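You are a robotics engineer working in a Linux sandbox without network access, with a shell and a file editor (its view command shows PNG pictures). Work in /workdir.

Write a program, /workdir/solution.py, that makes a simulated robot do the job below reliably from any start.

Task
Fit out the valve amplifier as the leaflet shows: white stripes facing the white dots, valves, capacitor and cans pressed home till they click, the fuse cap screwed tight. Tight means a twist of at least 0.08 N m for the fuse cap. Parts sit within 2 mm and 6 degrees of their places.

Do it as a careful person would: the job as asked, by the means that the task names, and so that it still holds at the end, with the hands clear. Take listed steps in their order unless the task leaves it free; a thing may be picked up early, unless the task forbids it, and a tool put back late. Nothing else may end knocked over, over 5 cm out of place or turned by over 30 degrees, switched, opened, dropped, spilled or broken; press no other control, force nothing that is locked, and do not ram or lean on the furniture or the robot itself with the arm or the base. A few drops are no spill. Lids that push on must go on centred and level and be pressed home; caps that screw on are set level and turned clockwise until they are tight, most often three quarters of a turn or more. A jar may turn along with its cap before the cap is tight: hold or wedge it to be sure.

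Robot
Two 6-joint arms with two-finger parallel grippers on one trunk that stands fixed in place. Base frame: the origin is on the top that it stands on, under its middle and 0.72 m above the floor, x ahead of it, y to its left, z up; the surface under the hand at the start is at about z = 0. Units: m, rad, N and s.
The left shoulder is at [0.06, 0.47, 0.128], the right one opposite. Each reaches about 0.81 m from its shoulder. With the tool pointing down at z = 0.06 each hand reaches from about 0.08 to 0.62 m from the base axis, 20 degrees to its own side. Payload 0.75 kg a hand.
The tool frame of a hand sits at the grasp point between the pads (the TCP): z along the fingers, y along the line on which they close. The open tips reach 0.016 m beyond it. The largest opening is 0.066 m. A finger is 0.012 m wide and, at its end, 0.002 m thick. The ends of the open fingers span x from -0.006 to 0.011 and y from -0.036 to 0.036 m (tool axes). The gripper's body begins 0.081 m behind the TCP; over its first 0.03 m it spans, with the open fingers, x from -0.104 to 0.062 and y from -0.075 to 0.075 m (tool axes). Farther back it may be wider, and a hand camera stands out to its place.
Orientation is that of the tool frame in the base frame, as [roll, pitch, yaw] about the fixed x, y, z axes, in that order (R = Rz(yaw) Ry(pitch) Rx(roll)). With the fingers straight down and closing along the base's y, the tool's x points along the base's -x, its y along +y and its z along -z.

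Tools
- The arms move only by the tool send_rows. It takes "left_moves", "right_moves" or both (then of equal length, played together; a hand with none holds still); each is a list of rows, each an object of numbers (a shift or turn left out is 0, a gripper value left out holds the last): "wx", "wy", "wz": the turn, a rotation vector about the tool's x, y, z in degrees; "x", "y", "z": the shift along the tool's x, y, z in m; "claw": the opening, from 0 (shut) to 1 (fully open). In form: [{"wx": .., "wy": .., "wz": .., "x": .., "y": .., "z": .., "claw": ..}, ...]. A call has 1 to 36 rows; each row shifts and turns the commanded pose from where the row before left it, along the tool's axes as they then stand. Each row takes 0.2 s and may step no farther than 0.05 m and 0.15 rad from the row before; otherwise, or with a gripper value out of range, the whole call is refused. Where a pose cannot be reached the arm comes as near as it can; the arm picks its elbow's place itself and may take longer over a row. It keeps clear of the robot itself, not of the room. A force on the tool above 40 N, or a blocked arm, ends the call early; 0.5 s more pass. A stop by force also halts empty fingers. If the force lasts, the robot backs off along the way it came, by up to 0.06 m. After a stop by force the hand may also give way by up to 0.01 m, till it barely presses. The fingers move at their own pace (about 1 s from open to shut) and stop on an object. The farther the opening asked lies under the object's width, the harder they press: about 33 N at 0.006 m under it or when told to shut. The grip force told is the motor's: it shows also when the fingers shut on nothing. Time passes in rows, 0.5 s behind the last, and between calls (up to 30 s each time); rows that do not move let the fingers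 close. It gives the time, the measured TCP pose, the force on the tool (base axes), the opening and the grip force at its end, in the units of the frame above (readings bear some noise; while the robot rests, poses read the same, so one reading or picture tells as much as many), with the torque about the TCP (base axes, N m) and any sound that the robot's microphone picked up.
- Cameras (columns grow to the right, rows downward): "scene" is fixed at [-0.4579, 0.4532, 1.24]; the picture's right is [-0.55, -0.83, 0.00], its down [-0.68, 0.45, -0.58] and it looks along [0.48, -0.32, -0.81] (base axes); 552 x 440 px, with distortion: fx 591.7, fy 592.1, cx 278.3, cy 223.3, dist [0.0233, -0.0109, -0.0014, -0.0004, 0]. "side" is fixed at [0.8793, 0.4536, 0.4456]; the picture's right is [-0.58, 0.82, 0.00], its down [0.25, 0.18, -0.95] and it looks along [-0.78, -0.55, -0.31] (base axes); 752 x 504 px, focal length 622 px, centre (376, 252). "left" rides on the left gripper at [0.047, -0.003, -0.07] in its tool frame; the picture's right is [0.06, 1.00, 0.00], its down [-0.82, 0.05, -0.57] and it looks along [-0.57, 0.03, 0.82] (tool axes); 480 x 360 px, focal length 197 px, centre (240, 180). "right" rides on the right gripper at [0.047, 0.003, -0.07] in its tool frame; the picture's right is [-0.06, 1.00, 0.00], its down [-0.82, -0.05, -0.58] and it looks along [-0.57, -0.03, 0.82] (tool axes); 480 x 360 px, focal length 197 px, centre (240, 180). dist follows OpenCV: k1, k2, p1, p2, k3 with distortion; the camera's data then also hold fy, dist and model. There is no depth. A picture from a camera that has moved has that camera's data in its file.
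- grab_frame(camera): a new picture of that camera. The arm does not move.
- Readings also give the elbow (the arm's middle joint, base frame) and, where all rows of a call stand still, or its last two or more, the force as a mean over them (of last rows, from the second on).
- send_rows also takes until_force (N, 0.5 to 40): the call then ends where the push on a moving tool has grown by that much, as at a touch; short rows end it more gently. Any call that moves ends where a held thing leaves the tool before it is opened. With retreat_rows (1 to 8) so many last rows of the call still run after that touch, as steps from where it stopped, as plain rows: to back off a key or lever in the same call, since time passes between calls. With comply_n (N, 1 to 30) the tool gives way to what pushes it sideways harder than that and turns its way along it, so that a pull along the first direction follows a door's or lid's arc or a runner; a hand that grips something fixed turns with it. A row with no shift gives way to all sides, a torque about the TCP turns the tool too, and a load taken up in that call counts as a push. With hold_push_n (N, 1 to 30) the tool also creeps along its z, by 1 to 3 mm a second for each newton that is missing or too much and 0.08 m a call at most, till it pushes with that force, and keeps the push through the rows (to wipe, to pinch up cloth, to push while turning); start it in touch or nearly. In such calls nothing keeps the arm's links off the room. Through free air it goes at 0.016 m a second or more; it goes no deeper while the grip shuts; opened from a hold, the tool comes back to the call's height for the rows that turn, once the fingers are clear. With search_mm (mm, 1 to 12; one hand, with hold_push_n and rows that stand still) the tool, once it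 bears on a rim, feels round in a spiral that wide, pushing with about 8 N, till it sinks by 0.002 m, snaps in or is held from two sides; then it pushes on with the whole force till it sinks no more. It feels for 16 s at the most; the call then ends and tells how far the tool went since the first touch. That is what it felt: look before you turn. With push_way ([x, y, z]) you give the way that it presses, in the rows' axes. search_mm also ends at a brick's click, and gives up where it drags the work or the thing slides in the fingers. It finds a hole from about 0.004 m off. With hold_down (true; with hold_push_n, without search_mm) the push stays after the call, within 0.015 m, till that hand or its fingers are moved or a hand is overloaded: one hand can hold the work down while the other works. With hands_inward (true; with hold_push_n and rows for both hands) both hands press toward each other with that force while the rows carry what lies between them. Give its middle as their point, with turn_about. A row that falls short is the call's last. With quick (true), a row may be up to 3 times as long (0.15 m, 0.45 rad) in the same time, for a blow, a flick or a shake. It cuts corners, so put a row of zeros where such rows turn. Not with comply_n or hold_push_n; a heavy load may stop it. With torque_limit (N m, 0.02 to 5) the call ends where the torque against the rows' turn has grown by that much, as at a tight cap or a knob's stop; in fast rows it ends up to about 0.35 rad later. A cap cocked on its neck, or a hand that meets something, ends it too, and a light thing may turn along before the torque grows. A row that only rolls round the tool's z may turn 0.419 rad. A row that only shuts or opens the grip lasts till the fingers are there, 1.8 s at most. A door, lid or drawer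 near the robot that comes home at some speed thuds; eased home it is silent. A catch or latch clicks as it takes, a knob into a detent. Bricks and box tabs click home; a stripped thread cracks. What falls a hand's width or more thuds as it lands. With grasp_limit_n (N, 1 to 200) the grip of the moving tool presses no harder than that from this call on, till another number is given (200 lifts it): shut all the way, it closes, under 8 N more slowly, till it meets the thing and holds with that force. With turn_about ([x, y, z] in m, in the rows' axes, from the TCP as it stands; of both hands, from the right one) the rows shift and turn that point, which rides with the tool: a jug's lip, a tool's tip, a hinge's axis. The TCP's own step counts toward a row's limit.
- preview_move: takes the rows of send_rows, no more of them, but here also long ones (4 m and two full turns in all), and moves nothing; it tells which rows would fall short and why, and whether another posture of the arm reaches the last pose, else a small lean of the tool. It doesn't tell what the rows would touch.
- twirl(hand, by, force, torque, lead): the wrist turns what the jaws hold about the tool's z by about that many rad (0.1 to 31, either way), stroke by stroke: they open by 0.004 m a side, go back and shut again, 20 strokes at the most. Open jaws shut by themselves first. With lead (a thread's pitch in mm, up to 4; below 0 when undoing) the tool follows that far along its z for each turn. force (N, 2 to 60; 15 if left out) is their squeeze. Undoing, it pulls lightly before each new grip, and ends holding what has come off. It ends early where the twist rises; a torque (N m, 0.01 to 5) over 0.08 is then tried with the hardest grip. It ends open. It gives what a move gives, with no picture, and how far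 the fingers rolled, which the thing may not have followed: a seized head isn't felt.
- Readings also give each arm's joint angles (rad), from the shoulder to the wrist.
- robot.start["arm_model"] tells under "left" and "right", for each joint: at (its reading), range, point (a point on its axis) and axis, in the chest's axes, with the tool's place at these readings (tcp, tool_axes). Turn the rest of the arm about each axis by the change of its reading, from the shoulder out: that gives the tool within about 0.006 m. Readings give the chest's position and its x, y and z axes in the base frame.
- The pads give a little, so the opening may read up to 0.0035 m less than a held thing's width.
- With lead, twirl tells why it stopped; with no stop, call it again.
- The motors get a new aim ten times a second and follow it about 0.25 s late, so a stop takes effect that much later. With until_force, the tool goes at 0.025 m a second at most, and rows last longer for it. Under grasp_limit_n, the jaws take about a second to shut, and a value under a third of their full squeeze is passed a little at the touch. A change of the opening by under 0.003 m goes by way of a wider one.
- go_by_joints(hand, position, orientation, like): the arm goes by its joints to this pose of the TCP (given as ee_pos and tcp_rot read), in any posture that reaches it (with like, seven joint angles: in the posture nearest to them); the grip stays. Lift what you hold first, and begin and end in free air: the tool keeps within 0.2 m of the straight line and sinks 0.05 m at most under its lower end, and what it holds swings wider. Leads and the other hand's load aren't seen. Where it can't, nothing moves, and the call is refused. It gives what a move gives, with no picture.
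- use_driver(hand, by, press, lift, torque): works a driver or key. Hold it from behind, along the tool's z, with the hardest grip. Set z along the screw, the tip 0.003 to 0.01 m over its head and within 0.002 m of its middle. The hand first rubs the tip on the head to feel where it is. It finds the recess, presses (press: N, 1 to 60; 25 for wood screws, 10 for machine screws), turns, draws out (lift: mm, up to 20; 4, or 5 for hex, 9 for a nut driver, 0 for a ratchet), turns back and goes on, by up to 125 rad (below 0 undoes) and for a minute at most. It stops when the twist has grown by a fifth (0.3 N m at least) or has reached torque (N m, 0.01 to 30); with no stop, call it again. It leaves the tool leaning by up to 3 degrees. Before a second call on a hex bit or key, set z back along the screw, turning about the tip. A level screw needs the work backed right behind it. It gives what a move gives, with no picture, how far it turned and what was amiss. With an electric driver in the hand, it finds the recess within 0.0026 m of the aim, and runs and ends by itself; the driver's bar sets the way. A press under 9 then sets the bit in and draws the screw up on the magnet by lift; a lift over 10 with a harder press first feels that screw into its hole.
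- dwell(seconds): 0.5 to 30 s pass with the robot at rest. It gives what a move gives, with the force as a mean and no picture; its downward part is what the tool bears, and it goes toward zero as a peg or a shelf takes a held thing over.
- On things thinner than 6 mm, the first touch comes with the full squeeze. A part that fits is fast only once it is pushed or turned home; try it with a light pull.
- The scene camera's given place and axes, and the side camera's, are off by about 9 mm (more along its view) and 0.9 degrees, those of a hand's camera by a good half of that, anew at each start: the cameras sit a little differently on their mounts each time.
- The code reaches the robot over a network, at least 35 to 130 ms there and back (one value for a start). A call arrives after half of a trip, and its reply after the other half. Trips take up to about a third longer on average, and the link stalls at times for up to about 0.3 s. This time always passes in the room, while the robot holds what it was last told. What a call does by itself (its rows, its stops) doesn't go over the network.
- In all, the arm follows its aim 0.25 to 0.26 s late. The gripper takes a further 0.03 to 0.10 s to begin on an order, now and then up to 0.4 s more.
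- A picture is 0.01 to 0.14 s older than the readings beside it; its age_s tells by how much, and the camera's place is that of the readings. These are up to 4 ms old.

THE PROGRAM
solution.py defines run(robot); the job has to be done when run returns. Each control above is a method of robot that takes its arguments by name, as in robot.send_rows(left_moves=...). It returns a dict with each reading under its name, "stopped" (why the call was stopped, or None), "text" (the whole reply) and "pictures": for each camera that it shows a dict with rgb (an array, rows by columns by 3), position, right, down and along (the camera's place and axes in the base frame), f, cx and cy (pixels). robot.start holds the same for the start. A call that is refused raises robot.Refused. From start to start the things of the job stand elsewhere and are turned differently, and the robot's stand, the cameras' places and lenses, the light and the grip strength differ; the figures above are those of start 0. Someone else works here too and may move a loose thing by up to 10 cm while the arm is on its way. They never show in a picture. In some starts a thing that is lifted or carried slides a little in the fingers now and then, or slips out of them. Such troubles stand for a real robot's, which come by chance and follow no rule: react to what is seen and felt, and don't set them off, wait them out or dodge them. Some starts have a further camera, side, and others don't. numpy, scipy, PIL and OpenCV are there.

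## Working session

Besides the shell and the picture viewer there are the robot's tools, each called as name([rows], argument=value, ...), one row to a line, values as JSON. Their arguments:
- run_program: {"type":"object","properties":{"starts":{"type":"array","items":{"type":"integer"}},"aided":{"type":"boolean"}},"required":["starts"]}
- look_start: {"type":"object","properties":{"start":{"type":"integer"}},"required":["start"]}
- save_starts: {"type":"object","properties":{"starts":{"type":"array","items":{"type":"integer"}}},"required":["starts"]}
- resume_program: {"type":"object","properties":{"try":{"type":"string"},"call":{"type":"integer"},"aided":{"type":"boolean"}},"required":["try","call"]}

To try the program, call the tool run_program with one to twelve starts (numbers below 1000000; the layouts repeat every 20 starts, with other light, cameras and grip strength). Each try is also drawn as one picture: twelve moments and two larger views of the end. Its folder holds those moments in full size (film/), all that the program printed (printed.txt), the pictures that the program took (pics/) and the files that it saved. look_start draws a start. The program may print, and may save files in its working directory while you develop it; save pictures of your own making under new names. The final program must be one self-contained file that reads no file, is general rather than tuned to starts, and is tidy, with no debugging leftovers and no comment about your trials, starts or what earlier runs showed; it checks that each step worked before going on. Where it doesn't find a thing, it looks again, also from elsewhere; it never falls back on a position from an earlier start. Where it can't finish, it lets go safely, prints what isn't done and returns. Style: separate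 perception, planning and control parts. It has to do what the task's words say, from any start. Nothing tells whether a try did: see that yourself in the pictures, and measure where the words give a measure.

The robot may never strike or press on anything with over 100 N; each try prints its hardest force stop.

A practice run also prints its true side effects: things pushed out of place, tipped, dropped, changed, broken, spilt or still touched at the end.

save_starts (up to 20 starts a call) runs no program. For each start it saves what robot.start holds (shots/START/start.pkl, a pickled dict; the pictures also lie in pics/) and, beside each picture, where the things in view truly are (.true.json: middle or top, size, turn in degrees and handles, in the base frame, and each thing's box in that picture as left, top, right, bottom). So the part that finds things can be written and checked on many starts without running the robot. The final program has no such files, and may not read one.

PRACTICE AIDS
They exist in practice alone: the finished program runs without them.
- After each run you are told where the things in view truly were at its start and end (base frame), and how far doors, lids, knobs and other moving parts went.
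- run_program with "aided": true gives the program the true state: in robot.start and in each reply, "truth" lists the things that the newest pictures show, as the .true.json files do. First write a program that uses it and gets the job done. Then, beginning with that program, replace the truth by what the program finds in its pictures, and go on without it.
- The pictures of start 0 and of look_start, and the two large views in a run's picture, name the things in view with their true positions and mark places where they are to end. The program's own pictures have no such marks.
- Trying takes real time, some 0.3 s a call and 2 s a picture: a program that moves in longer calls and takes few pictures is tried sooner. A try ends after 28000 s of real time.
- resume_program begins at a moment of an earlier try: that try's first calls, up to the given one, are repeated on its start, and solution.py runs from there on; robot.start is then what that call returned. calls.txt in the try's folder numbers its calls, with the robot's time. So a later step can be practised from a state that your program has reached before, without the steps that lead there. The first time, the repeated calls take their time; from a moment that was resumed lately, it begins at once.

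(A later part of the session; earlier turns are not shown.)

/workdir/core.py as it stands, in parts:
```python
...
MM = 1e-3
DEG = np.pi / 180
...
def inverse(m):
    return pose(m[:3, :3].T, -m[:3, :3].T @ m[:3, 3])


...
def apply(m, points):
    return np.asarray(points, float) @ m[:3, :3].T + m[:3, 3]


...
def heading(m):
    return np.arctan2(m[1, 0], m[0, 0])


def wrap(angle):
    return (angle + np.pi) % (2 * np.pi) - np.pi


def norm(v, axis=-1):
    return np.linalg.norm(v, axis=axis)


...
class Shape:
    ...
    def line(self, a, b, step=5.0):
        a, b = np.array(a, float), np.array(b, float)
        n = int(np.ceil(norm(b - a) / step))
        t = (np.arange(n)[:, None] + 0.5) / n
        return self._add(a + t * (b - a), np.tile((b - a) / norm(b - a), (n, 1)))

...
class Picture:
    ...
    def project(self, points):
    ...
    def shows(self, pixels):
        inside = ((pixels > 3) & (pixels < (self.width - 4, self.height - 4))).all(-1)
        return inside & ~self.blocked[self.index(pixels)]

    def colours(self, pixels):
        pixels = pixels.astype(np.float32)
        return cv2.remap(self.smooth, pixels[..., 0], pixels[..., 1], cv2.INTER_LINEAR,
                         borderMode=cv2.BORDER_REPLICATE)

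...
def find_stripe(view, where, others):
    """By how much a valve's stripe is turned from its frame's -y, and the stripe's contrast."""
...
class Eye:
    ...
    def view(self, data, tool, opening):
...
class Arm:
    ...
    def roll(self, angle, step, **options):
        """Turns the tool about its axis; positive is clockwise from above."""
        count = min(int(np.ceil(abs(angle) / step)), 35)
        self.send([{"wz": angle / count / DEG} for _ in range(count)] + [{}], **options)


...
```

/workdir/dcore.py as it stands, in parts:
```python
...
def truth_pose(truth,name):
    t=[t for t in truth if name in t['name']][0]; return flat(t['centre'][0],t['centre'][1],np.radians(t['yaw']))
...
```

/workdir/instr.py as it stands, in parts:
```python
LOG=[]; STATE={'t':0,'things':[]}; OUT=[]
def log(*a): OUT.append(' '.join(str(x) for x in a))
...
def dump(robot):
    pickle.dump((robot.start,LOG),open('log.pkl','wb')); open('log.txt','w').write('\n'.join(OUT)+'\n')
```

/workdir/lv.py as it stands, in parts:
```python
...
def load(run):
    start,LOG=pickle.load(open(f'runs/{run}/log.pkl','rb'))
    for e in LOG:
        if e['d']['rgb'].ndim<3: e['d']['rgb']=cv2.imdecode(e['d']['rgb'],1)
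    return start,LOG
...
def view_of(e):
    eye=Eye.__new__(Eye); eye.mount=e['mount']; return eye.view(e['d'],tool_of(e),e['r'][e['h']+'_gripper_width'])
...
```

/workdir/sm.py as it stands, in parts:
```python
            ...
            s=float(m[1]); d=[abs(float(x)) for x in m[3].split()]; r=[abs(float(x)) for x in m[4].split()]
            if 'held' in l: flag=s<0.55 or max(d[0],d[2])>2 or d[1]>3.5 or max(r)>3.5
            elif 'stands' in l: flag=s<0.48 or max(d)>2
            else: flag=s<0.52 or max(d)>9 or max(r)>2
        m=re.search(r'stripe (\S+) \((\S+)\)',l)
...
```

run_program(starts=[5,6,7,8,9,10,11,12], aided=true)

```text
start 5: the program ran to its end; ended at 763 s after 431 calls; force stops 0; side effects: none; picture: runs/013_start5/film.png
truly, at the start (base frame, m): amplifier chassis middle [0.238, -0.092, 0.058], turned -92.0 degrees; ceramic fuse middle [0.192, 0.14, 0.025], turned -90.0 degrees; rectifier valve middle [0.328, 0.22, 0.059], turned -50.0 degrees; output valve middle [0.328, 0.14, 0.056], turned -145.0 degrees; output valve middle [0.26, 0.22, 0.056], turned -65.0 degrees; smoothing capacitor middle [0.26, 0.14, 0.038], turned -90.0 degrees; fuse cap middle [0.192, 0.22, 0.022], turned -90.0 degrees; preamp valve middle [0.21, -0.343, 0.037], turned -100.0 degrees; preamp valve middle [0.275, -0.354, 0.037], turned -100.0 degrees; preamp valve middle [0.34, -0.365, 0.037], turned -100.0 degrees; screening can middle [0.199, -0.41, 0.041], turned -100.0 degrees; screening can middle [0.264, -0.421, 0.041], turned -100.0 degrees; screening can middle [0.329, -0.432, 0.041], turned -100.0 degrees; large valve board middle [0.26, 0.18, 0.012], turned -90.0 degrees; amplifier leaflet middle [0.519, -0.45, 0.133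], turned -87.0 degrees; small valve board middle [0.27, -0.387, 0.009], turned -100.0 degrees
truly, at the end (base frame, m): amplifier chassis middle [0.238, -0.092, 0.058], turned -92.0 degrees; ceramic fuse middle [0.203, 0.036, 0.072], turned -92.0 degrees; rectifier valve middle [0.279, -0.037, 0.106], turned -92.0 degrees; output valve middle [0.278, -0.093, 0.103], turned -81.0 degrees; output valve middle [0.276, -0.149, 0.103], turned -92.0 degrees; smoothing capacitor middle [0.202, -0.027, 0.085], turned -92.0 degrees; fuse cap middle [0.203, 0.035, 0.08], turned -102.0 degrees; preamp valve middle [0.2, -0.091, 0.086], turned -105.0 degrees; preamp valve middle [0.198, -0.147, 0.086], turned -91.0 degrees; preamp valve middle [0.197, -0.203, 0.086], turned -91.0 degrees; screening can middle [0.2, -0.091, 0.088], turned -91.0 degrees; screening can middle [0.198, -0.147, 0.088], turned -91.0 degrees; screening can middle [0.197, -0.203, 0.088], turned -91.0 degrees; small valve board middle [0.268, -0.389, 0.009], turned -99.0 degrees; large valve board middle [0.259, 0.18, 0.012], turned -89.0 degrees; amplifier leaflet middle [0.519, -0.45, 0.133], turned -87.0 degrees
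FINISHED

start 6: the program ran to its end; ended at 637 s after 358 calls; force stops 0; side effects: none; picture: runs/013_start6/film.png
truly, at the start (base frame, m): amplifier chassis middle [0.256, 0.002, 0.058], turned -81.0 degrees; ceramic fuse middle [0.181, 0.242, 0.025], turned -87.0 degrees; rectifier valve middle [0.312, 0.329, 0.059], turned -47.0 degrees; output valve middle [0.317, 0.249, 0.056], turned -142.0 degrees; output valve middle [0.244, 0.325, 0.056], turned -62.0 degrees; smoothing capacitor middle [0.249, 0.246, 0.038], turned -87.0 degrees; fuse cap middle [0.176, 0.322, 0.022], turned -87.0 degrees; preamp valve middle [0.194, -0.236, 0.037], turned -90.0 degrees; preamp valve middle [0.26, -0.236, 0.037], turned -90.0 degrees; preamp valve middle [0.326, -0.236, 0.037], turned -90.0 degrees; screening can middle [0.194, -0.304, 0.041], turned -90.0 degrees; screening can middle [0.26, -0.304, 0.041], turned -90.0 degrees; screening can middle [0.326, -0.304, 0.041], turned -90.0 degrees; small valve board middle [0.26, -0.27, 0.009], turned -90.0 degrees; large valve board middle [0.247, 0.285, 0.012], turned -87.0 degrees; amplifier leaflet middle [0.487, -0.461, 0.133], turned -88.0 degrees
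truly, at the end (base frame, m): amplifier chassis middle [0.256, 0.002, 0.058], turned -81.0 degrees; ceramic fuse middle [0.199, 0.12, 0.072], turned -82.0 degrees; rectifier valve middle [0.287, 0.063, 0.106], turned -82.0 degrees; output valve middle [0.295, 0.008, 0.103], turned -81.0 degrees; output valve middle [0.304, -0.048, 0.103], turned -81.0 degrees; smoothing capacitor middle [0.209, 0.059, 0.085], turned -82.0 degrees; fuse cap middle [0.199, 0.121, 0.08], turned -80.0 degrees; preamp valve middle [0.218, -0.004, 0.086], turned -71.0 degrees; preamp valve middle [0.235, -0.115, 0.086], turned -81.0 degrees; screening can middle [0.218, -0.004, 0.088], turned -90.0 degrees; screening can middle [0.226, -0.059, 0.088], turned -82.0 degrees; screening can middle [0.235, -0.115, 0.088], turned -81.0 degrees; large valve board middle [0.245, 0.288, 0.012], turned -87.0 degrees; small valve board middle [0.259, -0.271, 0.009], turned -89.0 degrees; amplifier leaflet middle [0.487, -0.461, 0.133], turned -88.0 degrees
FINISHED

start 7: the program ran to its end; ended at 677 s after 381 calls; force stops 0; side effects: none; picture: runs/013_start7/film.png
truly, at the start (base frame, m): amplifier chassis middle [0.176, -0.003, 0.058], turned -82.0 degrees; ceramic fuse middle [0.193, 0.242, 0.025], turned -92.0 degrees; rectifier valve middle [0.333, 0.316, 0.059], turned -52.0 degrees; output valve middle [0.329, 0.236, 0.056], turned -147.0 degrees; output valve middle [0.265, 0.319, 0.056], turned -67.0 degrees; smoothing capacitor middle [0.261, 0.239, 0.038], turned -92.0 degrees; fuse cap middle [0.197, 0.322, 0.022], turned -92.0 degrees; preamp valve middle [0.205, -0.24, 0.037], turned -91.0 degrees; preamp valve middle [0.271, -0.241, 0.037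], turned -91.0 degrees; preamp valve middle [0.337, -0.243, 0.037], turned -91.0 degrees; screening can middle [0.203, -0.308, 0.041], turned -91.0 degrees; screening can middle [0.269, -0.309, 0.041], turned -91.0 degrees; screening can middle [0.335, -0.31, 0.041], turned -91.0 degrees; small valve board middle [0.27, -0.275, 0.009], turned -91.0 degrees; large valve board middle [0.263, 0.279, 0.012], turned -92.0 degrees; amplifier leaflet middle [0.53, -0.437, 0.133], turned -89.0 degrees
truly, at the end (base frame, m): amplifier chassis middle [0.176, -0.003, 0.058], turned -82.0 degrees; ceramic fuse middle [0.121, 0.116, 0.072], turned -83.0 degrees; rectifier valve middle [0.208, 0.058, 0.106], turned -84.0 degrees; output valve middle [0.216, 0.002, 0.103], turned -82.0 degrees; output valve middle [0.224, -0.053, 0.103], turned -82.0 degrees; smoothing capacitor middle [0.13, 0.055, 0.085], turned -82.0 degrees; fuse cap middle [0.121, 0.116, 0.08], turned -79.0 degrees; preamp valve middle [0.139, -0.009, 0.086], turned -82.0 degrees; preamp valve middle [0.146, -0.064, 0.086], turned -82.0 degrees; preamp valve middle [0.154, -0.12, 0.086], turned -82.0 degrees; screening can middle [0.139, -0.009, 0.088], turned -82.0 degrees; screening can middle [0.146, -0.064, 0.088], turned -82.0 degrees; screening can middle [0.154, -0.12, 0.088], turned -82.0 degrees; large valve board middle [0.262, 0.28, 0.012], turned -92.0 degrees; small valve board middle [0.27, -0.276, 0.009], turned -91.0 degrees; amplifier leaflet middle [0.53, -0.437, 0.133], turned -89.0 degrees
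FINISHED

start 8: the program ran to its end; ended at 114 s after 64 calls; force stops 0; side effects: none; picture: runs/013_start8/film.png
truly, at the start (base frame, m): amplifier chassis middle [0.193, 0.007, 0.058], turned -100.0 degrees; ceramic fuse middle [0.188, 0.256, 0.025], turned -95.0 degrees; rectifier valve middle [0.33, 0.325, 0.059], turned -55.0 degrees; output valve middle [0.323, 0.245, 0.056], turned -150.0 degrees; output valve middle [0.262, 0.33, 0.056], turned -70.0 degrees; smoothing capacitor middle [0.256, 0.251, 0.038], turned -95.0 degrees; fuse cap middle [0.194, 0.336, 0.022], turned -95.0 degrees; preamp valve middle [0.194, -0.236, 0.037], turned -90.0 degrees; preamp valve middle [0.26, -0.236, 0.037], turned -90.0 degrees; preamp valve middle [0.326, -0.236, 0.037], turned -90.0 degrees; screening can middle [0.194, -0.304, 0.041], turned -90.0 degrees; screening can middle [0.26, -0.304, 0.041], turned -90.0 degrees; screening can middle [0.326, -0.304, 0.041], turned -90.0 degrees; small valve board middle [0.26, -0.27, 0.009], turned -90.0 degrees; large valve board middle [0.259, 0.29, 0.012], turned -95.0 degrees; amplifier leaflet middle [0.483, -0.453, 0.133], turned -89.0 degrees
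truly, at the end (base frame, m): amplifier chassis middle [0.193, 0.007, 0.058], turned -100.0 degrees; rectifier valve middle [0.242, 0.056, 0.106], turned -101.0 degrees; output valve middle [0.323, 0.245, 0.056], turned -150.0 degrees; output valve middle [0.262, 0.33, 0.056], turned -70.0 degrees; smoothing capacitor middle [0.255, 0.251, 0.038], turned -95.0 degrees; fuse cap middle [0.194, 0.336, 0.022], turned -95.0 degrees; preamp valve middle [0.194, -0.236, 0.037], turned -90.0 degrees; preamp valve middle [0.26, -0.236, 0.037], turned -90.0 degrees; preamp valve middle [0.326, -0.236, 0.037], turned -90.0 degrees; screening can middle [0.194, -0.304, 0.041], turned -90.0 degrees; screening can middle [0.26, -0.304, 0.041], turned -90.0 degrees; screening can middle [0.326, -0.304, 0.041], turned -90.0 degrees; small valve board middle [0.26, -0.27, 0.009], turned -90.0 degrees; large valve board middle [0.259, 0.291, 0.012], turned -95.0 degrees; amplifier leaflet middle [0.483, -0.453, 0.133], turned -89.0 degrees
trouble t111: the stripe of the output valve can't be seen

start 9: the program ran to its end; ended at 724 s after 412 calls; force stops 0; side effects: none; picture: runs/013_start9/film.png
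truly, at the start (base frame, m): amplifier chassis middle [0.19, -0.046, 0.058], turned -85.0 degrees; ceramic fuse middle [0.192, 0.19, 0.025], turned -90.0 degrees; rectifier valve middle [0.328, 0.27, 0.059], turned -50.0 degrees; output valve middle [0.328, 0.19, 0.056], turned -145.0 degrees; output valve middle [0.26, 0.27, 0.056], turned -65.0 degrees; smoothing capacitor middle [0.26, 0.19, 0.038], turned -90.0 degrees; fuse cap middle [0.192, 0.27, 0.022], turned -90.0 degrees; preamp valve middle [0.212, -0.298, 0.037], turned -92.0 degrees; preamp valve middle [0.278, -0.3, 0.037], turned -92.0 degrees; preamp valve middle [0.344, -0.302, 0.037], turned -92.0 degrees; screening can middle [0.21, -0.366, 0.041], turned -92.0 degrees; screening can middle [0.276, -0.368, 0.041], turned -92.0 degrees; screening can middle [0.342, -0.37, 0.041], turned -92.0 degrees; small valve board middle [0.277, -0.334, 0.009], turned -92.0 degrees; large valve board middle [0.26, 0.23, 0.012], turned -90.0 degrees; amplifier leaflet middle [0.514, -0.428, 0.133], turned -92.0 degrees
truly, at the end (base frame, m): amplifier chassis middle [0.19, -0.046, 0.058], turned -85.0 degrees; ceramic fuse middle [0.141, 0.076, 0.072], turned -85.0 degrees; rectifier valve middle [0.225, 0.014, 0.106], turned -85.0 degrees; output valve middle [0.23, -0.042, 0.103], turned -84.0 degrees; output valve middle [0.235, -0.098, 0.103], turned -84.0 degrees; smoothing capacitor middle [0.147, 0.014, 0.085], turned -85.0 degrees; fuse cap middle [0.141, 0.076, 0.08], turned -81.0 degrees; preamp valve middle [0.152, -0.049, 0.086], turned -84.0 degrees; preamp valve middle [0.157, -0.105, 0.086], turned -85.0 degrees; preamp valve middle [0.162, -0.161, 0.086], turned -85.0 degrees; screening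 can middle [0.152, -0.049, 0.088], turned -76.0 degrees; screening can middle [0.157, -0.105, 0.088], turned -84.0 degrees; screening can middle [0.162, -0.161, 0.088], turned -94.0 degrees; small valve board middle [0.277, -0.334, 0.009], turned -92.0 degrees; large valve board middle [0.258, 0.232, 0.012], turned -90.0 degrees; amplifier leaflet middle [0.514, -0.428, 0.133], turned -92.0 degrees
FINISHED

start 10: the program ran to its end; ended at 778 s after 450 calls; force stops 0; side effects: none; picture: runs/013_start10/film.png
truly, at the start (base frame, m): amplifier chassis middle [0.234, -0.059, 0.058], turned -95.0 degrees; ceramic fuse middle [0.179, 0.222, 0.025], turned -106.0 degrees; rectifier valve middle [0.332, 0.261, 0.059], turned -66.0 degrees; output valve middle [0.31, 0.184, 0.056], turned -161.0 degrees; output valve middle [0.267, 0.28, 0.056], turned -81.0 degrees; smoothing capacitor middle [0.245, 0.203, 0.038], turned -106.0 degrees; fuse cap middle [0.202, 0.299, 0.022], turned -106.0 degrees; preamp valve middle [0.194, -0.286, 0.037], turned -90.0 degrees; preamp valve middle [0.26, -0.286, 0.037], turned -90.0 degrees; preamp valve middle [0.326, -0.286, 0.037], turned -90.0 degrees; screening can middle [0.194, -0.354, 0.041], turned -90.0 degrees; screening can middle [0.26, -0.354, 0.041], turned -90.0 degrees; screening can middle [0.326, -0.354, 0.041], turned -90.0 degrees; large valve board middle [0.256, 0.241, 0.012], turned -106.0 degrees; small valve board middle [0.26, -0.32, 0.009], turned -90.0 degrees; amplifier leaflet middle [0.501, -0.387, 0.133], turned -92.0 degrees
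truly, at the end (base frame, m): amplifier chassis middle [0.234, -0.06, 0.058], turned -95.0 degrees; ceramic fuse middle [0.208, 0.07, 0.072], turned -133.0 degrees; rectifier valve middle [0.279, -0.008, 0.106], turned -95.0 degrees; output valve middle [0.274, -0.063, 0.103], turned -94.0 degrees; output valve middle [0.269, -0.119, 0.103], turned -95.0 degrees; smoothing capacitor middle [0.203, 0.007, 0.085], turned -96.0 degrees; fuse cap middle [0.208, 0.07, 0.08], turned -172.0 degrees; preamp valve middle [0.196, -0.056, 0.086], turned -95.0 degrees; preamp valve middle [0.191, -0.112, 0.086], turned -95.0 degrees; preamp valve middle [0.186, -0.167, 0.086], turned -95.0 degrees; screening can middle [0.196, -0.056, 0.088], turned -95.0 degrees; screening can middle [0.191, -0.112, 0.088], turned -96.0 degrees; screening can middle [0.186, -0.167, 0.088], turned -95.0 degrees; small valve board middle [0.259, -0.321, 0.009], turned -90.0 degrees; large valve board middle [0.254, 0.243, 0.012], turned -107.0 degrees; amplifier leaflet middle [0.501, -0.387, 0.133], turned -92.0 degrees
FINISHED

start 11: the program ran to its end; ended at 684 s after 389 calls; force stops 0; side effects: none; picture: runs/013_start11/film.png
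truly, at the start (base frame, m): amplifier chassis middle [0.256, -0.002, 0.058], turned -85.0 degrees; ceramic fuse middle [0.189, 0.254, 0.025], turned -94.0 degrees; rectifier valve middle [0.331, 0.324, 0.059], turned -54.0 degrees; output valve middle [0.325, 0.244, 0.056], turned -149.0 degrees; output valve middle [0.263, 0.329, 0.056], turned -69.0 degrees; smoothing capacitor middle [0.257, 0.249, 0.038], turned -94.0 degrees; fuse cap middle [0.195, 0.334, 0.022], turned -94.0 degrees; preamp valve middle [0.204, -0.244, 0.037], turned -99.0 degrees; preamp valve middle [0.269, -0.255, 0.037], turned -99.0 degrees; preamp valve middle [0.334, -0.266, 0.037], turned -99.0 degrees; screening can middle [0.193, -0.311, 0.041], turned -99.0 degrees; screening can middle [0.258, -0.322, 0.041], turned -99.0 degrees; screening can middle [0.323, -0.333, 0.041], turned -99.0 degrees; small valve board middle [0.263, -0.288, 0.009], turned -99.0 degrees; large valve board middle [0.26, 0.289, 0.012], turned -94.0 degrees; amplifier leaflet middle [0.499, -0.456, 0.133], turned -92.0 degrees
truly, at the end (base frame, m): amplifier chassis middle [0.256, -0.002, 0.058], turned -85.0 degrees; ceramic fuse middle [0.207, 0.12, 0.072], turned -85.0 degrees; rectifier valve middle [0.291, 0.058, 0.106], turned -85.0 degrees; output valve middle [0.296, 0.002, 0.103], turned -85.0 degrees; output valve middle [0.301, -0.054, 0.103], turned -85.0 degrees; smoothing capacitor middle [0.212, 0.059, 0.085], turned -89.0 degrees; fuse cap middle [0.207, 0.12, 0.08], turned -83.0 degrees; preamp valve middle [0.218, -0.005, 0.086], turned -85.0 degrees; preamp valve middle [0.223, -0.061, 0.086], turned -65.0 degrees; preamp valve middle [0.228, -0.117, 0.086], turned -85.0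 degrees; screening can middle [0.218, -0.005, 0.088], turned -85.0 degrees; screening can middle [0.223, -0.061, 0.088], turned -77.0 degrees; screening can middle [0.228, -0.117, 0.088], turned -78.0 degrees; small valve board middle [0.262, -0.29, 0.009], turned -100.0 degrees; large valve board middle [0.258, 0.29, 0.012], turned -93.0 degrees; amplifier leaflet middle [0.499, -0.456, 0.133], turned -92.0 degrees
FINISHED

start 12: the program ran to its end; ended at 683 s after 403 calls; force stops 0; side effects: none; picture: runs/013_start12/film.png
truly, at the start (base frame, m): amplifier chassis middle [0.228, 0.01, 0.058], turned -89.0 degrees; ceramic fuse middle [0.197, 0.243, 0.025], turned -93.0 degrees; rectifier valve middle [0.337, 0.315, 0.059], turned -53.0 degrees; output valve middle [0.333, 0.235, 0.056], turned -148.0 degrees; output valve middle [0.27, 0.319, 0.056], turned -68.0 degrees; smoothing capacitor middle [0.265, 0.239, 0.038], turned -93.0 degrees; fuse cap middle [0.202, 0.323, 0.022], turned -93.0 degrees; preamp valve middle [0.201, -0.246, 0.037], turned -96.0 degrees; preamp valve middle [0.266, -0.253, 0.037], turned -96.0 degrees; preamp valve middle [0.332, -0.26, 0.037], turned -96.0 degrees; screening can middle [0.194, -0.314, 0.041], turned -96.0 degrees; screening can middle [0.259, -0.321, 0.041], turned -96.0 degrees; screening can middle [0.325, -0.328, 0.041], turned -96.0 degrees; small valve board middle [0.263, -0.287, 0.009], turned -96.0 degrees; large valve board middle [0.267, 0.279, 0.012], turned -93.0 degrees; amplifier leaflet middle [0.532, -0.437, 0.133], turned -88.0 degrees
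truly, at the end (base frame, m): amplifier chassis middle [0.228, 0.01, 0.058], turned -89.0 degrees; ceramic fuse middle [0.188, 0.135, 0.072], turned -89.0 degrees; rectifier valve middle [0.267, 0.066, 0.106], turned -89.0 degrees; output valve middle [0.268, 0.01, 0.103], turned -89.0 degrees; output valve middle [0.269, -0.046, 0.103], turned -89.0 degrees; smoothing capacitor middle [0.189, 0.073, 0.085], turned -89.0 degrees; fuse cap middle [0.188, 0.135, 0.08], turned -87.0 degrees; preamp valve middle [0.19, 0.009, 0.086], turned -89.0 degrees; preamp valve middle [0.191, -0.047, 0.086], turned -89.0 degrees; preamp valve middle [0.191, -0.103, 0.086], turned -89.0 degrees; screening can middle [0.19, 0.009, 0.088], turned -90.0 degrees; screening can middle [0.191, -0.047, 0.088], turned -89.0 degrees; screening can middle [0.191, -0.103, 0.088], turned -89.0 degrees; large valve board middle [0.267, 0.279, 0.012], turned -93.0 degrees; small valve board middle [0.263, -0.287, 0.009], turned -96.0 degrees; amplifier leaflet middle [0.532, -0.437, 0.133], turned -88.0 degrees
FINISHED
```

```bash
cd /workdir; sed -i 's/max(d)>9 or max(r)>2$/max(d)>25 or max(r)>3/; s/flag=s<0.48 or max(d)>2/flag=s<0.48 or max(d)>2 and "release" not in head/' sm.py && sed -i "s/flag=s<0.55 or max(d\[0\],d\[2\])>2 or/flag=s<0.55 or max(d[0],d[2])>2.8 or/" sm.py && python3 sm.py 013_start{5,6,7,9,10,11,12} | cut -c1-150; sed -n '/take_hold output/,$p' runs/013_start8/log.txt | cut -c1-130
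```

```text
##### 013_start5
== t203 right carry middle output valve
      stripe 8.3 (0.24)
== t207 right insert middle output valve
      stripe 8.2 (0.17)
== t279 right carry right output valve
  [41] t283 chassis 0.54/354 mm [ 4.8 -8.7  3.3] deg [-3.4 -0.4 -0. ]
== t295 right release right output valve
  [43] t299 chassis 0.51/477 mm [-0.5  0.1 -0.8] deg [ 0.   0.2 -0. ]
== t612 right carry right preamp valve
      preamp valve held 0.75/22 mm [ 0.1 -1.4  3.1] deg [0.4 0.2 0. ]
##### 013_start6
== t252 left insert fuse
      fuse held 0.73/5 mm [-0.   2.8  3.1] deg [-1.6  0.  -0. ]
##### 013_start7
== t114 left carry middle output valve
      stripe 11.6 (0.29)
== t147 left carry waiting output valve
      stripe 9.5 (0.13)
== t152 left insert waiting output valve
      stripe 9.5 (0.21)
      stripe 8.9 (0.30)
##### 013_start9
== t120 left insert waiting output valve
      stripe 6.1 (0.16)
== t134 left release waiting output valve
      stripe 5.8 (0.14)
== t160 right carry middle output valve
      stripe 5.1 (0.22)
== t164 right insert middle output valve
      stripe 5.6 (0.31)
##### 013_start10
== t176 right take_hold output valve
      output valve stands 0.80/70 mm [ 1.2  3.3 -0. ] deg [-0. -0. -0.]
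== t374 left take_hold fuse cap
      fuse cap stands 0.45/53 mm [ 0.1 -1.6 -0. ] deg [0. 0. 0.]
##### 013_start11
== t554 right insert left can
   ! t584 right stopped in row 8 (right hand): it sank and bears again, or is held from two sides heard: pop, snap F [2.5, 6.0, 2.8] Tz -0.02 w 29.8 p
##### 013_start12
== t171 right take_hold output valve
      output valve stands 0.66/70 mm [-0.8 -2.2  0. ] deg [-0. -0. -0.]
== t266 left insert fuse
   ! t290 left stopped in row 8 (left hand): it sank and bears again, or is held from two sides heard: None F [0.5, 0.1, 3.7] Tz -0.01 w 4.9 p [0.1904
== t91 left take_hold output valve
  [15] t96 large board 0.77/371 mm [ 1.4 -4.3 -4. ] deg [-1.   0.2 -0.6]
      output valve stands 0.61/71 mm [-0.1 -0.2 -0. ] deg [-0.  0.  0.]
      stripe -179.4 (0.00)
  [16] t100 large board 0.75/415 mm [-0.2  0.7 -1.1] deg [ 0.4 -0.2 -0.1]
      output valve stands 0.61/70 mm [-0.5 -0.2 -0. ] deg [ 0.  0. -0.]
      stripe -57.6 (0.13)
  [17] t105 large board 0.76/609 mm [ 0.2 -0.3  0.8] deg [-0.3  0.2  0.3]
      output valve stands 0.65/67 mm [-0.3  0.5  0. ] deg [-0. -0.  0.]
      stripe 89.9 (0.02)
  [18] t109 large board 0.70/462 mm [ 0.3  0.6 -0.1] deg [ 0.4  0.1 -0.3]
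      output valve stands 0.68/67 mm [ 0.1 -0.3  0. ] deg [ 0. -0. -0.]
      stripe -159.3 (0.05)
  [19] t111 large board 0.74/465 mm [-0.  -0.4 -0.2] deg [-0.1  0.   0.1]
      output valve stands 0.70/67 mm [ 0.1 -0.   0. ] deg [ 0. -0. -0.]
      stripe -165.3 (0.06)
TROUBLE t111 the stripe of the output valve can't be seen
```

```bash
cd /workdir && grep -E "==|stripe|T output|foot" runs/013_start5/log.txt | sed -n '/take_hold output/,/right release middle/p' | head -50 | cut -c1-130
```

```text
== t139 left take_hold output valve
      stripe -12.1 (0.01)
      stripe -57.1 (0.25)
      stripe 1.0 (0.43)
== t158 left carry waiting output valve
        T output valve [0.124, -0.038, 0.07] yaw -91.0 tilt 1 (271 mm)
      stripe 0.5 (0.27)
== t162 left insert waiting output valve
        T output valve [0.122, -0.038, 0.062] yaw -92.0 tilt 2 (8 mm)
      stripe 0.2 (0.32)
      foot >press t168 mm [ -51.  -114.9    7.9] deg [ 0.2  0.3 -0.1]
      foot press> t173 mm [-4.950e+01 -1.144e+02 -1.000e-01] deg [ 0.3 -0.2 -0.1]
        T output valve [0.122, -0.038, 0.046] yaw -92.0 tilt 2 (16 mm)
      stripe -0.8 (0.38)
== t173 left release waiting output valve
        T output valve [0.124, -0.037, 0.046] yaw -92.0 tilt 0 (2 mm)
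      stripe -1.3 (0.32)
== t183 right take_hold output valve
      stripe 1.3 (0.31)
      stripe -0.2 (0.41)
== t203 right carry middle output valve
        T output valve [0.281, -0.087, 0.152] yaw -81.0 tilt 3 (196 mm)
      stripe 8.3 (0.24)
== t207 right insert middle output valve
        T output valve [0.277, -0.093, 0.122] yaw -81.0 tilt 2 (31 mm)
      stripe 8.2 (0.17)
      foot >seek t211 mm [-0.4 41.  76. ] deg [0.3 0.1 0.2]
      foot seek> t216 mm [-1.2 42.8 56.7] deg [ 0.7  0.6 -0.1]
== t216 right release middle output valve
== t224 left take_hold output valve
      stripe 25.9 (0.26)
      stripe -1.3 (0.47)
== t237 left carry waiting output valve
        T output valve [0.121, -0.039, 0.079] yaw -92.0 tilt 2 (295 mm)
      stripe 0.4 (0.27)
== t241 left insert waiting output valve
        T output valve [0.125, -0.036, 0.054] yaw -92.0 tilt 2 (25 mm)
      stripe -0.2 (0.40)
      foot >press t248 mm [ -49.5 -115.5    9.2] deg [-0.2 -0.1  0.1]
      foot press> t253 mm [ -44.8 -114.8    1.4] deg [ 0.  -1.   0.1]
        T output valve [0.123, -0.042, 0.046] yaw -91.0 tilt 2 (10 mm)
      stripe -1.5 (0.42)
== t253 left release waiting output valve
        T output valve [0.124, -0.042, 0.046] yaw -91.0 tilt 0 (1 mm)
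      stripe 0.9 (0.35)
== t264 right take_hold output valve
      stripe 0.4 (0.34)
      stripe -1.2 (0.37)
== t279 right carry right output valve
        T output valve [0.279, -0.144, 0.145] yaw -90.0 tilt 2 (210 mm)
```

```bash
cd /workdir && cat > st1.py <<'E'
# collect stripe samples: view, part pose, true stripe angle in the part's fitted frame
from lv import *
import glob,os
S=[]
for d in sorted(glob.glob('runs/01[2-9]_start*')+glob.glob('runs/0[2-9]*_start*')):
    run=os.path.basename(d); start,LOG=load(run)
    for k,e in enumerate(LOG):
        if e.get('kind') not in('rectifier','output valve') or not e.get('truth') or 'track' not in e: continue
        tr=e['truth']; name={'chassis':'chassis','large board':'large valve'}[e['F']]
        try: F=truth_pose(tr,name)
        except IndexError: continue
        W=F@inverse(e['track'])@e['part']; c=apply(W,(0,0,0.047))
        cands=[t for t in tr if e['kind'] in t['name']]
        if not cands: continue
        t=min(cands,key=lambda t:norm(np.array(t['centre'])-c))
        if norm(np.array(t['centre'])-c)>0.012: continue
        S.append(dict(run=run,k=k,e={q:e[q] for q in e if q!='truth'},true=wrap(t['yaw']*DEG-heading(W)),err=apply(inverse(W),t['centre'])))
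print(len(S)); pickle.dump(S,open('stripes.pkl','wb'))
E
python3 st1.py; cat > st2.py <<'E'
from lv import *
S=pickle.load(open('stripes.pkl','rb'))
rows=[]
for s in S:
    v=view_of(s['e']); a,c=find_stripe(v,s['e']['part'],[]); s['a'],s['c']=a,c
    eye=apply(inverse(s['e']['part']),v.camera[:3,3]); s['face']=np.arctan2(eye[0],-eye[1]); s['off']=wrap(s['true']-s['face']); s['v']=v
sel=[s for s in S if abs(s['off'])<45*DEG]
print(len(sel),'contrast pct',np.round(np.percentile([s['c'] for s in sel],[0,2,5,10,25,50]),2))
err=np.array([wrap(s['a']-s['true'])/DEG for s in sel]); print('err pct',np.round(np.percentile(err,[0,2,10,50,90,98,100]),1))
sel.sort(key=lambda s:s['c']); sel=sel[:22]+sel[-2:]
for s in sel:
    ang=s['face']+np.arange(-90,90,0.5)*DEG; zs=np.arange(36,6,-0.4)*MM
    P=np.stack([np.outer(np.ones(len(zs)),np.sin(ang))*16.6*MM,np.outer(np.ones(len(zs)),-np.cos(ang))*16.6*MM,np.outer(zs,np.ones(len(ang)))],-1)
    v=s['v']; im=v.picture.colours(v.picture.project(apply(inverse(v.camera)@s['e']['part'],P)))
    im=np.clip((im/np.percentile(im,98))**0.8*230,0,255).astype(np.uint8)[...,::-1].copy()
    x=int((s['off']/DEG+90)*2); cv2.line(im,(x,68),(x,75),(0,255,0),1)
    cv2.putText(im,'%s %d %s %.2f'%(s['run'][4:],s['k'],s['e']['tag'][:5],s['c']),(2,10),0,0.35,(0,255,255),1); rows.append(np.pad(im,((0,3),(0,3),(0,0))))
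cv2.imwrite('v/a.png',np.vstack([np.hstack(rows[i:i+3]) for i in range(0,24,3)]))
E
python3 st2.py
```

```text
269
260 contrast pct [0.01 0.03 0.06 0.12 0.22 0.31]
err pct [-61.7 -25.4  -1.8  -0.2   1.   30.3  50.1]
```

View /workdir/v/a.png

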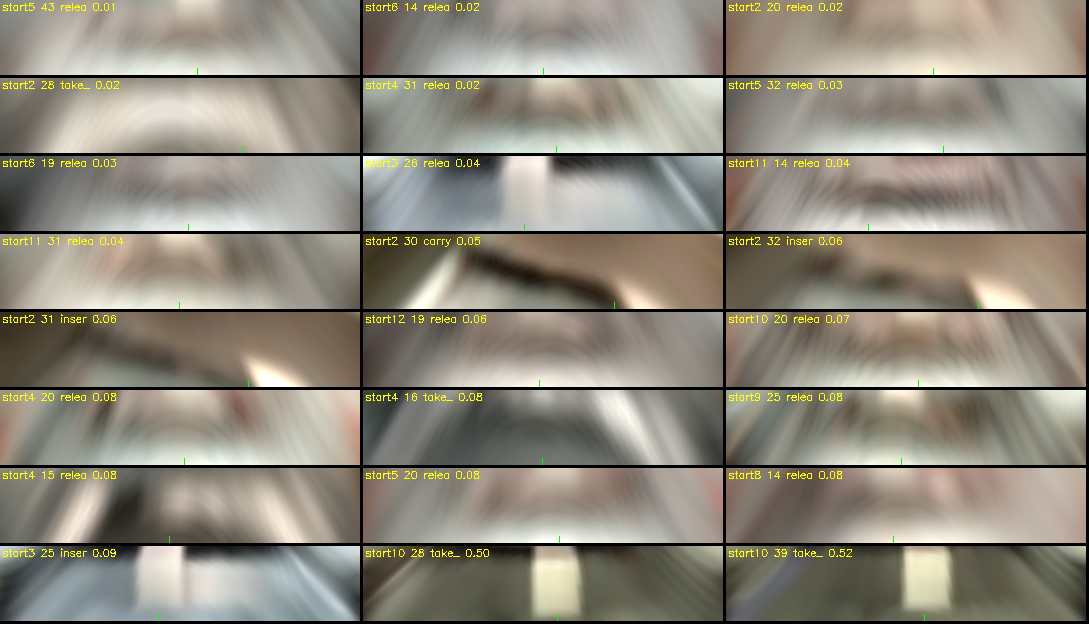

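```bash
cd /workdir && sed -i "s/^sel=\[s for s in S if abs(s\['off'\])<45\*DEG\]/sel=[s for s in S if abs(s['off'])<60*DEG and s['e']['tag']!='release' and s['run']!='012_start2' and not (s['run']=='012_start4' and s['k']<20)]/" st2.py && python3 st2.py
```

```text
186 contrast pct [0.   0.12 0.17 0.2  0.26 0.32]
err pct [-125.3   -2.6   -1.2   -0.2    0.8    9.7   44.9]
```

View /workdir/v/a.png

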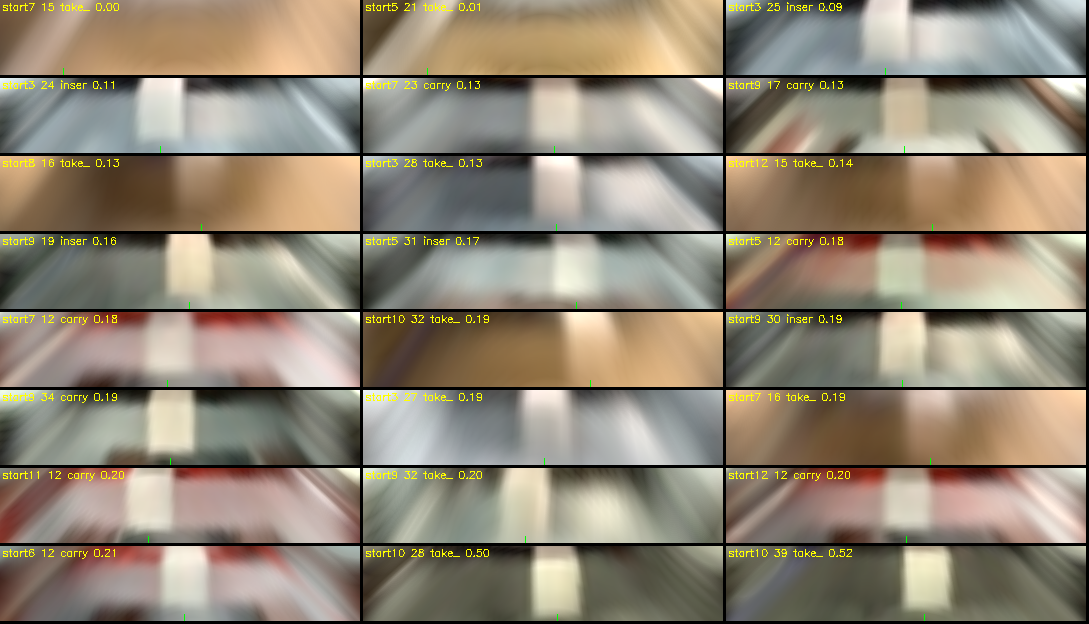

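```bash
cd /workdir && cat > st3.py <<'E'
from lv import *
S=pickle.load(open('stripes.pkl','rb'))
S=[s for s in S if (s['e']['tag']!='release' or norm(s['err'][:2])<0.0015) and s['run']!='012_start2' and not (s['run']=='012_start4' and s['k']<20)]
for s in S:
    s['v']=v=view_of(s['e']); eye=apply(inverse(s['e']['part']),v.camera[:3,3]); s['face']=np.arctan2(eye[0],-eye[1]); s['off']=wrap(s['true']-s['face'])
def score(view,where,RZ,half,a,b,mode):
    angles = np.arange(-180, 180) * DEG
    outward = np.c_[np.sin(angles), -np.cos(angles), 0 * angles]
    points = apply(where, [outward * r * MM + (0,0,z*MM) for r,z in RZ])
    pixels = view.picture.project(apply(inverse(view.camera), points))
    eye = view.camera[:3, 3]
    towards = apply(inverse(where), eye) * (1, 1, 0)
    seen = (outward @ towards > 18 * MM + 0.1 * norm(towards)) & view.picture.shows(pixels).all(0)
    c=view.picture.colours(pixels)
    white = np.log((c.min(2) if mode==0 else c.mean(2))+15).mean(0)
    around = lambda values, low, high: np.mean([np.roll(values, -k) for k in range(low, high + 1)], 0)
    rise=around(white,a,b)-around(white,-b,-a)
    l,r=np.roll(rise,half),-np.roll(rise,-half)
    ok=around(seen,-half-b,half+b)==1
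    return angles,np.sqrt(np.maximum(l,0)*np.maximum(r,0))*ok,np.minimum(l,r)*ok,(l+r)*ok
W=[(17,z) for z in(29,26,23,20,17)]
for name,RZ in (('wall',W),('top+wall',[(15.8,30.5),(16.5,30.5)]+W),('top+upper',[(15.8,30.5),(16.5,30.5)]+W[:3]),('top+2',[(15.8,30.5),(16.5,30.5)]+W[:1]),('16.6',[(16.6,z) for z in (34,32,30,27,24,21)])):
  for half,a,b,mode in ((11,1,5,0),(12,1,5,0),(11,1,3,0),(11,1,5,1)):
    for which in (1,2):
        pos=[];neg=[];err=[]
        for s in S:
            o=score(s['v'],s['e']['part'],RZ,half,a,b,mode); ang,sc,sm=o[0],o[which],o[3]; d=abs(wrap(ang-s['true']))/DEG
            neg.append(sc[d>14].max())
            if abs(s['off'])<35*DEG:
                k=np.argmax(sc*(d<14)); pos.append(sc[k]); w=np.maximum(np.roll(sm,6-k)[:13]-0.6*sm[k],0)+1e-9; err.append(wrap(ang[k]+w@np.arange(-6,7)*DEG/w.sum()-s['true'])/DEG)
        if (half,b,mode)==(11,5,0) or name=='top+upper' and which==1: print(name,half,a,b,mode,which,'pos',np.round(np.percentile(pos,[0,1,5,50]),2),'neg',np.round(np.percentile(neg,[50,95,99,100]),2),'err',np.round(np.percentile(err,[0,5,50,95,100]),1))
E
python3 st3.py
```

```text
wall 11 1 5 0 1 pos [0.15 0.16 0.19 0.35] neg [0.03 0.09 0.11 0.15] err [-3.2 -1.6 -0.2  0.7  1.1]
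wall 11 1 5 0 2 pos [0.07 0.09 0.14 0.32] neg [0.02 0.07 0.1  0.12] err [-3.2 -1.6 -0.2  0.7  1.1]
top+wall 11 1 5 0 1 pos [0.2  0.21 0.28 0.45] neg [0.03 0.09 0.12 0.14] err [-3.  -1.4 -0.2  0.7  1.1]
top+wall 11 1 5 0 2 pos [0.1  0.17 0.25 0.43] neg [0.02 0.07 0.1  0.12] err [-3.  -1.4 -0.2  0.7  1.1]
top+upper 11 1 5 0 1 pos [0.23 0.26 0.32 0.51] neg [0.03 0.1  0.14 0.15] err [-3.  -1.3 -0.2  0.7  1.2]
top+upper 11 1 5 0 2 pos [0.15 0.21 0.29 0.47] neg [0.02 0.07 0.11 0.14] err [-3.  -1.3 -0.2  0.7  1.2]
top+upper 12 1 5 0 1 pos [0.25 0.27 0.33 0.52] neg [0.03 0.09 0.13 0.14] err [-3.  -1.1 -0.2  0.8  1.2]
top+upper 11 1 3 0 1 pos [0.17 0.19 0.24 0.41] neg [0.03 0.08 0.1  0.12] err [-3.  -1.2 -0.1  0.7  1.3]
top+upper 11 1 5 1 1 pos [0.19 0.21 0.28 0.47] neg [0.03 0.1  0.15 0.17] err [-2.9 -1.3 -0.2  0.6  1.2]
top+2 11 1 5 0 1 pos [0.28 0.29 0.38 0.59] neg [0.05 0.13 0.16 0.18] err [-2.8 -1.4 -0.1  0.7  1.3]
top+2 11 1 5 0 2 pos [0.2  0.24 0.34 0.56] neg [0.04 0.1  0.13 0.14] err [-2.8 -1.4 -0.1  0.7  1.3]
16.6 11 1 5 0 1 pos [0.25 0.28 0.34 0.53] neg [0.03 0.1  0.14 0.18] err [-3.  -1.3 -0.2  0.7  1.5]
16.6 11 1 5 0 2 pos [0.17 0.22 0.3  0.5 ] neg [0.02 0.08 0.12 0.14] err [-3.  -1.3 -0.2  0.7  1.5]
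```

```bash
cd /workdir && sed -n '/insert left can/,/take_hold can/p' runs/013_start11/log.txt | cut -c1-220; sed -n '/insert fuse$/,/take_hold/p' runs/013_start12/log.txt | cut -c1-220; grep -h "foot" runs/01[23]_start*/log.txt | awk '/>seek/{t=substr($3,2); l=$0} /seek>/{print substr($3,2)-t}' | sort -n | uniq -c | tr '\n' ';'; grep -h "heard: [a-z]" runs/*/printed.txt runs/*/log.txt | grep -o "heard: [a-z, ]*" | sort | uniq -c
```

```text
== t554 right insert left can
        T screening can [0.217, -0.005, 0.154] yaw -84.0 tilt 1 (21 mm)
  [76] t560 chassis 0.68/668 mm [ 0.7 -0.1 -0.6] deg [-0.2 -0.  -0.2]
      can held 0.76/71 mm [ 0.1 -0.1  0. ] deg [-0.1 -0.1 -0. ]
        T screening can [0.218, -0.004, 0.11] yaw -85.0 tilt 1 (44 mm)
  [77] t566 chassis 0.64/614 mm [ 2.3  2.  -0.1] deg [-0.  -0.  -0.5]
      can held 0.81/71 mm [-0.1 -0.2  0.3] deg [-0.1  0.1  0. ]
      foot >seek t573 mm [ -0.1 -38.2  68.9] deg [-0.1 -0.2  0.1]
   ! t584 right stopped in row 8 (right hand): it sank and bears again, or is held from two sides heard: pop, snap F [2.5, 6.0, 2.8] Tz -0.02 w 29.8 p [0.2164, -0.0051, 0.1125]
      foot seek> t584 mm [ -0.2 -36.5  54.5] deg [ 0.8  1.6 -0.2]
== t584 right release left can
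        T screening can [0.218, -0.005, 0.088] yaw -85.0 tilt 0 (22 mm)
  [78] t587 chassis 0.65/929 mm [-1.6 -1.  -0. ] deg [0.1 0.1 0.2]
      can stands 0.72/90 mm [-0.1  0.3 -0. ] deg [ 0. -0. -0.]
== t587 right take_hold can
== t266 left insert fuse
        T ceramic fuse [0.187, 0.135, 0.102] yaw -89.0 tilt 0 (24 mm)
  [39] t268 chassis 0.72/549 mm [0.6 2.3 0.1] deg [ 0.2 -0.   0.2]
      fuse held 1.00/10 mm [-0.  -0.  -0.2] deg [0.3 0.  0. ]
      foot >press t274 mm [-126.9  -37.4   78.2] deg [0.2 0.3 0.3]
      foot press> t278 mm [-122.5  -36.9   75.3] deg [ 0.5 -0.4  0.2]
      foot >seek t278 mm [-122.5  -36.9   75.3] deg [ 0.5 -0.4  0.2]
   ! t290 left stopped in row 8 (left hand): it sank and bears again, or is held from two sides heard: None F [0.5, 0.1, 3.7] Tz -0.01 w 4.9 p [0.1904, 0.1405, 0.0967]
      foot seek> t290 mm [-125.3  -36.9   55.2] deg [ 0.7 -1.   0.2]
        T ceramic fuse [0.188, 0.136, 0.072] yaw -90.0 tilt 1 (30 mm)
  [40] t290 chassis 0.65/315 mm [ 0.3  1.7 -0.2] deg [-0.   0.1  0.1]
      fuse held 1.00/1 mm [ 0.  -0.2 -0.2] deg [0. 0. 0.]
== t290 left release fuse
  [41] t294 chassis 0.71/496 mm [-0.2 -1.7  0.3] deg [-0.  -0.1 -0.1]
      fuse stands 0.81/24 mm [ 0.3 -1.2 -0. ] deg [ 0.  0. -0.]
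== t294 left take_hold fuse cap
     26 2;     39 3;     11 4;      3 5;      2 6;      4 7;      2 8;      1 9;      1 10;      5 11;      1 12;      1 heard: pop
      1 heard: pop, snap 
      4 heard: snap
     91 heard: snap 
      7 heard: snap stopped in row 
```

```bash
cd /workdir && python3 - <<'E'
import re,glob
for f in sorted(glob.glob('runs/01[23]_start*/log.txt')):
    head=None;out=[]
    for l in open(f):
        if l.startswith('==') and 'insert' in l: head=l.split('insert')[1].strip()
        m=re.search(r'foot (\S+) t(\d+) mm \[(.*?)\] deg \[(.*?)\]',l)
        if m and head and 'can' in head:
            p=[float(x) for x in m[3].split()]; u={'left':0,'midd':56,'righ':112}[head[:4]]
            if m[1]=='>seek': t=int(m[2]); a='(%4.1f %4.1f %4.1f)'%(p[0]-u,p[1]+38,p[2])
            else: out.append('%s %2ds (%4.1f %4.1f %4.1f)'%(a,int(m[2])-t,p[0]-u,p[1]+38,p[2]))
    print(f[5:17],' | '.join(out))
E
```

```text
012_start2/l 
012_start3/l (-0.1  0.2 69.3)  3s ( 0.8  2.1 55.8) | ( 0.7 -1.7 68.3) 11s ( 0.3  3.2 54.8) | (-0.3  0.0 70.1)  3s ( 0.1  2.0 56.0)
012_start4/l ( 0.9 -0.2 69.3)  3s (-0.5 -0.9 56.1) | (-0.3  0.8 71.4)  3s (-0.5 -1.0 56.0) | (-0.5  0.3 69.1)  2s (-1.0 -0.6 55.4)
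013_start10/ ( 1.8  0.6 67.8) 10s ( 0.0  1.8 54.9) | (-0.7 -0.5 72.1)  3s ( 0.0  1.4 55.7) | ( 0.5 -0.6 69.9)  3s (-0.6  2.2 55.5)
013_start11/ (-0.1 -0.2 68.9) 11s (-0.2  1.5 54.5) | ( 0.3 -0.3 70.1)  3s ( 0.9  2.0 55.9) | ( 0.3  0.4 68.2)  7s (-0.6  2.4 55.2)
013_start12/ (-0.7  0.1 69.4)  3s (-1.3  1.6 56.1) | ( 0.4 -1.1 71.2)  3s (-0.8  1.3 56.0) | ( 1.4 -0.9 69.3)  3s (-1.2  2.0 55.7)
013_start5/l (-0.8 -0.4 71.5)  2s (-0.8  0.4 55.6) | ( 0.7 -0.8 70.7)  2s (-0.8  0.6 55.8) | (-1.0  0.3 72.0)  3s (-1.3  1.7 54.6)
013_start6/l ( 0.2  0.1 73.7)  5s ( 0.8  0.2 55.1) | (-0.3  0.5 70.5)  3s ( 0.5  0.0 56.2) | (-0.2  0.4 71.5)  2s ( 0.1  0.3 55.8)
013_start7/l (-0.1 -1.3 70.0)  2s ( 0.4  0.5 56.3) | ( 0.5 -0.4 70.6)  2s (-0.3  0.2 55.6) | (-0.4 -0.2 72.7)  3s (-0.8  1.5 55.6)
013_start8/l 
013_start9/l (-1.1  0.6 70.2) 11s (-1.9  1.5 53.0) | ( 1.4 -0.1 68.4)  8s (-2.1  2.6 53.6) | ( 0.3 -0.3 71.5)  3s (-2.0  1.2 55.2)
```

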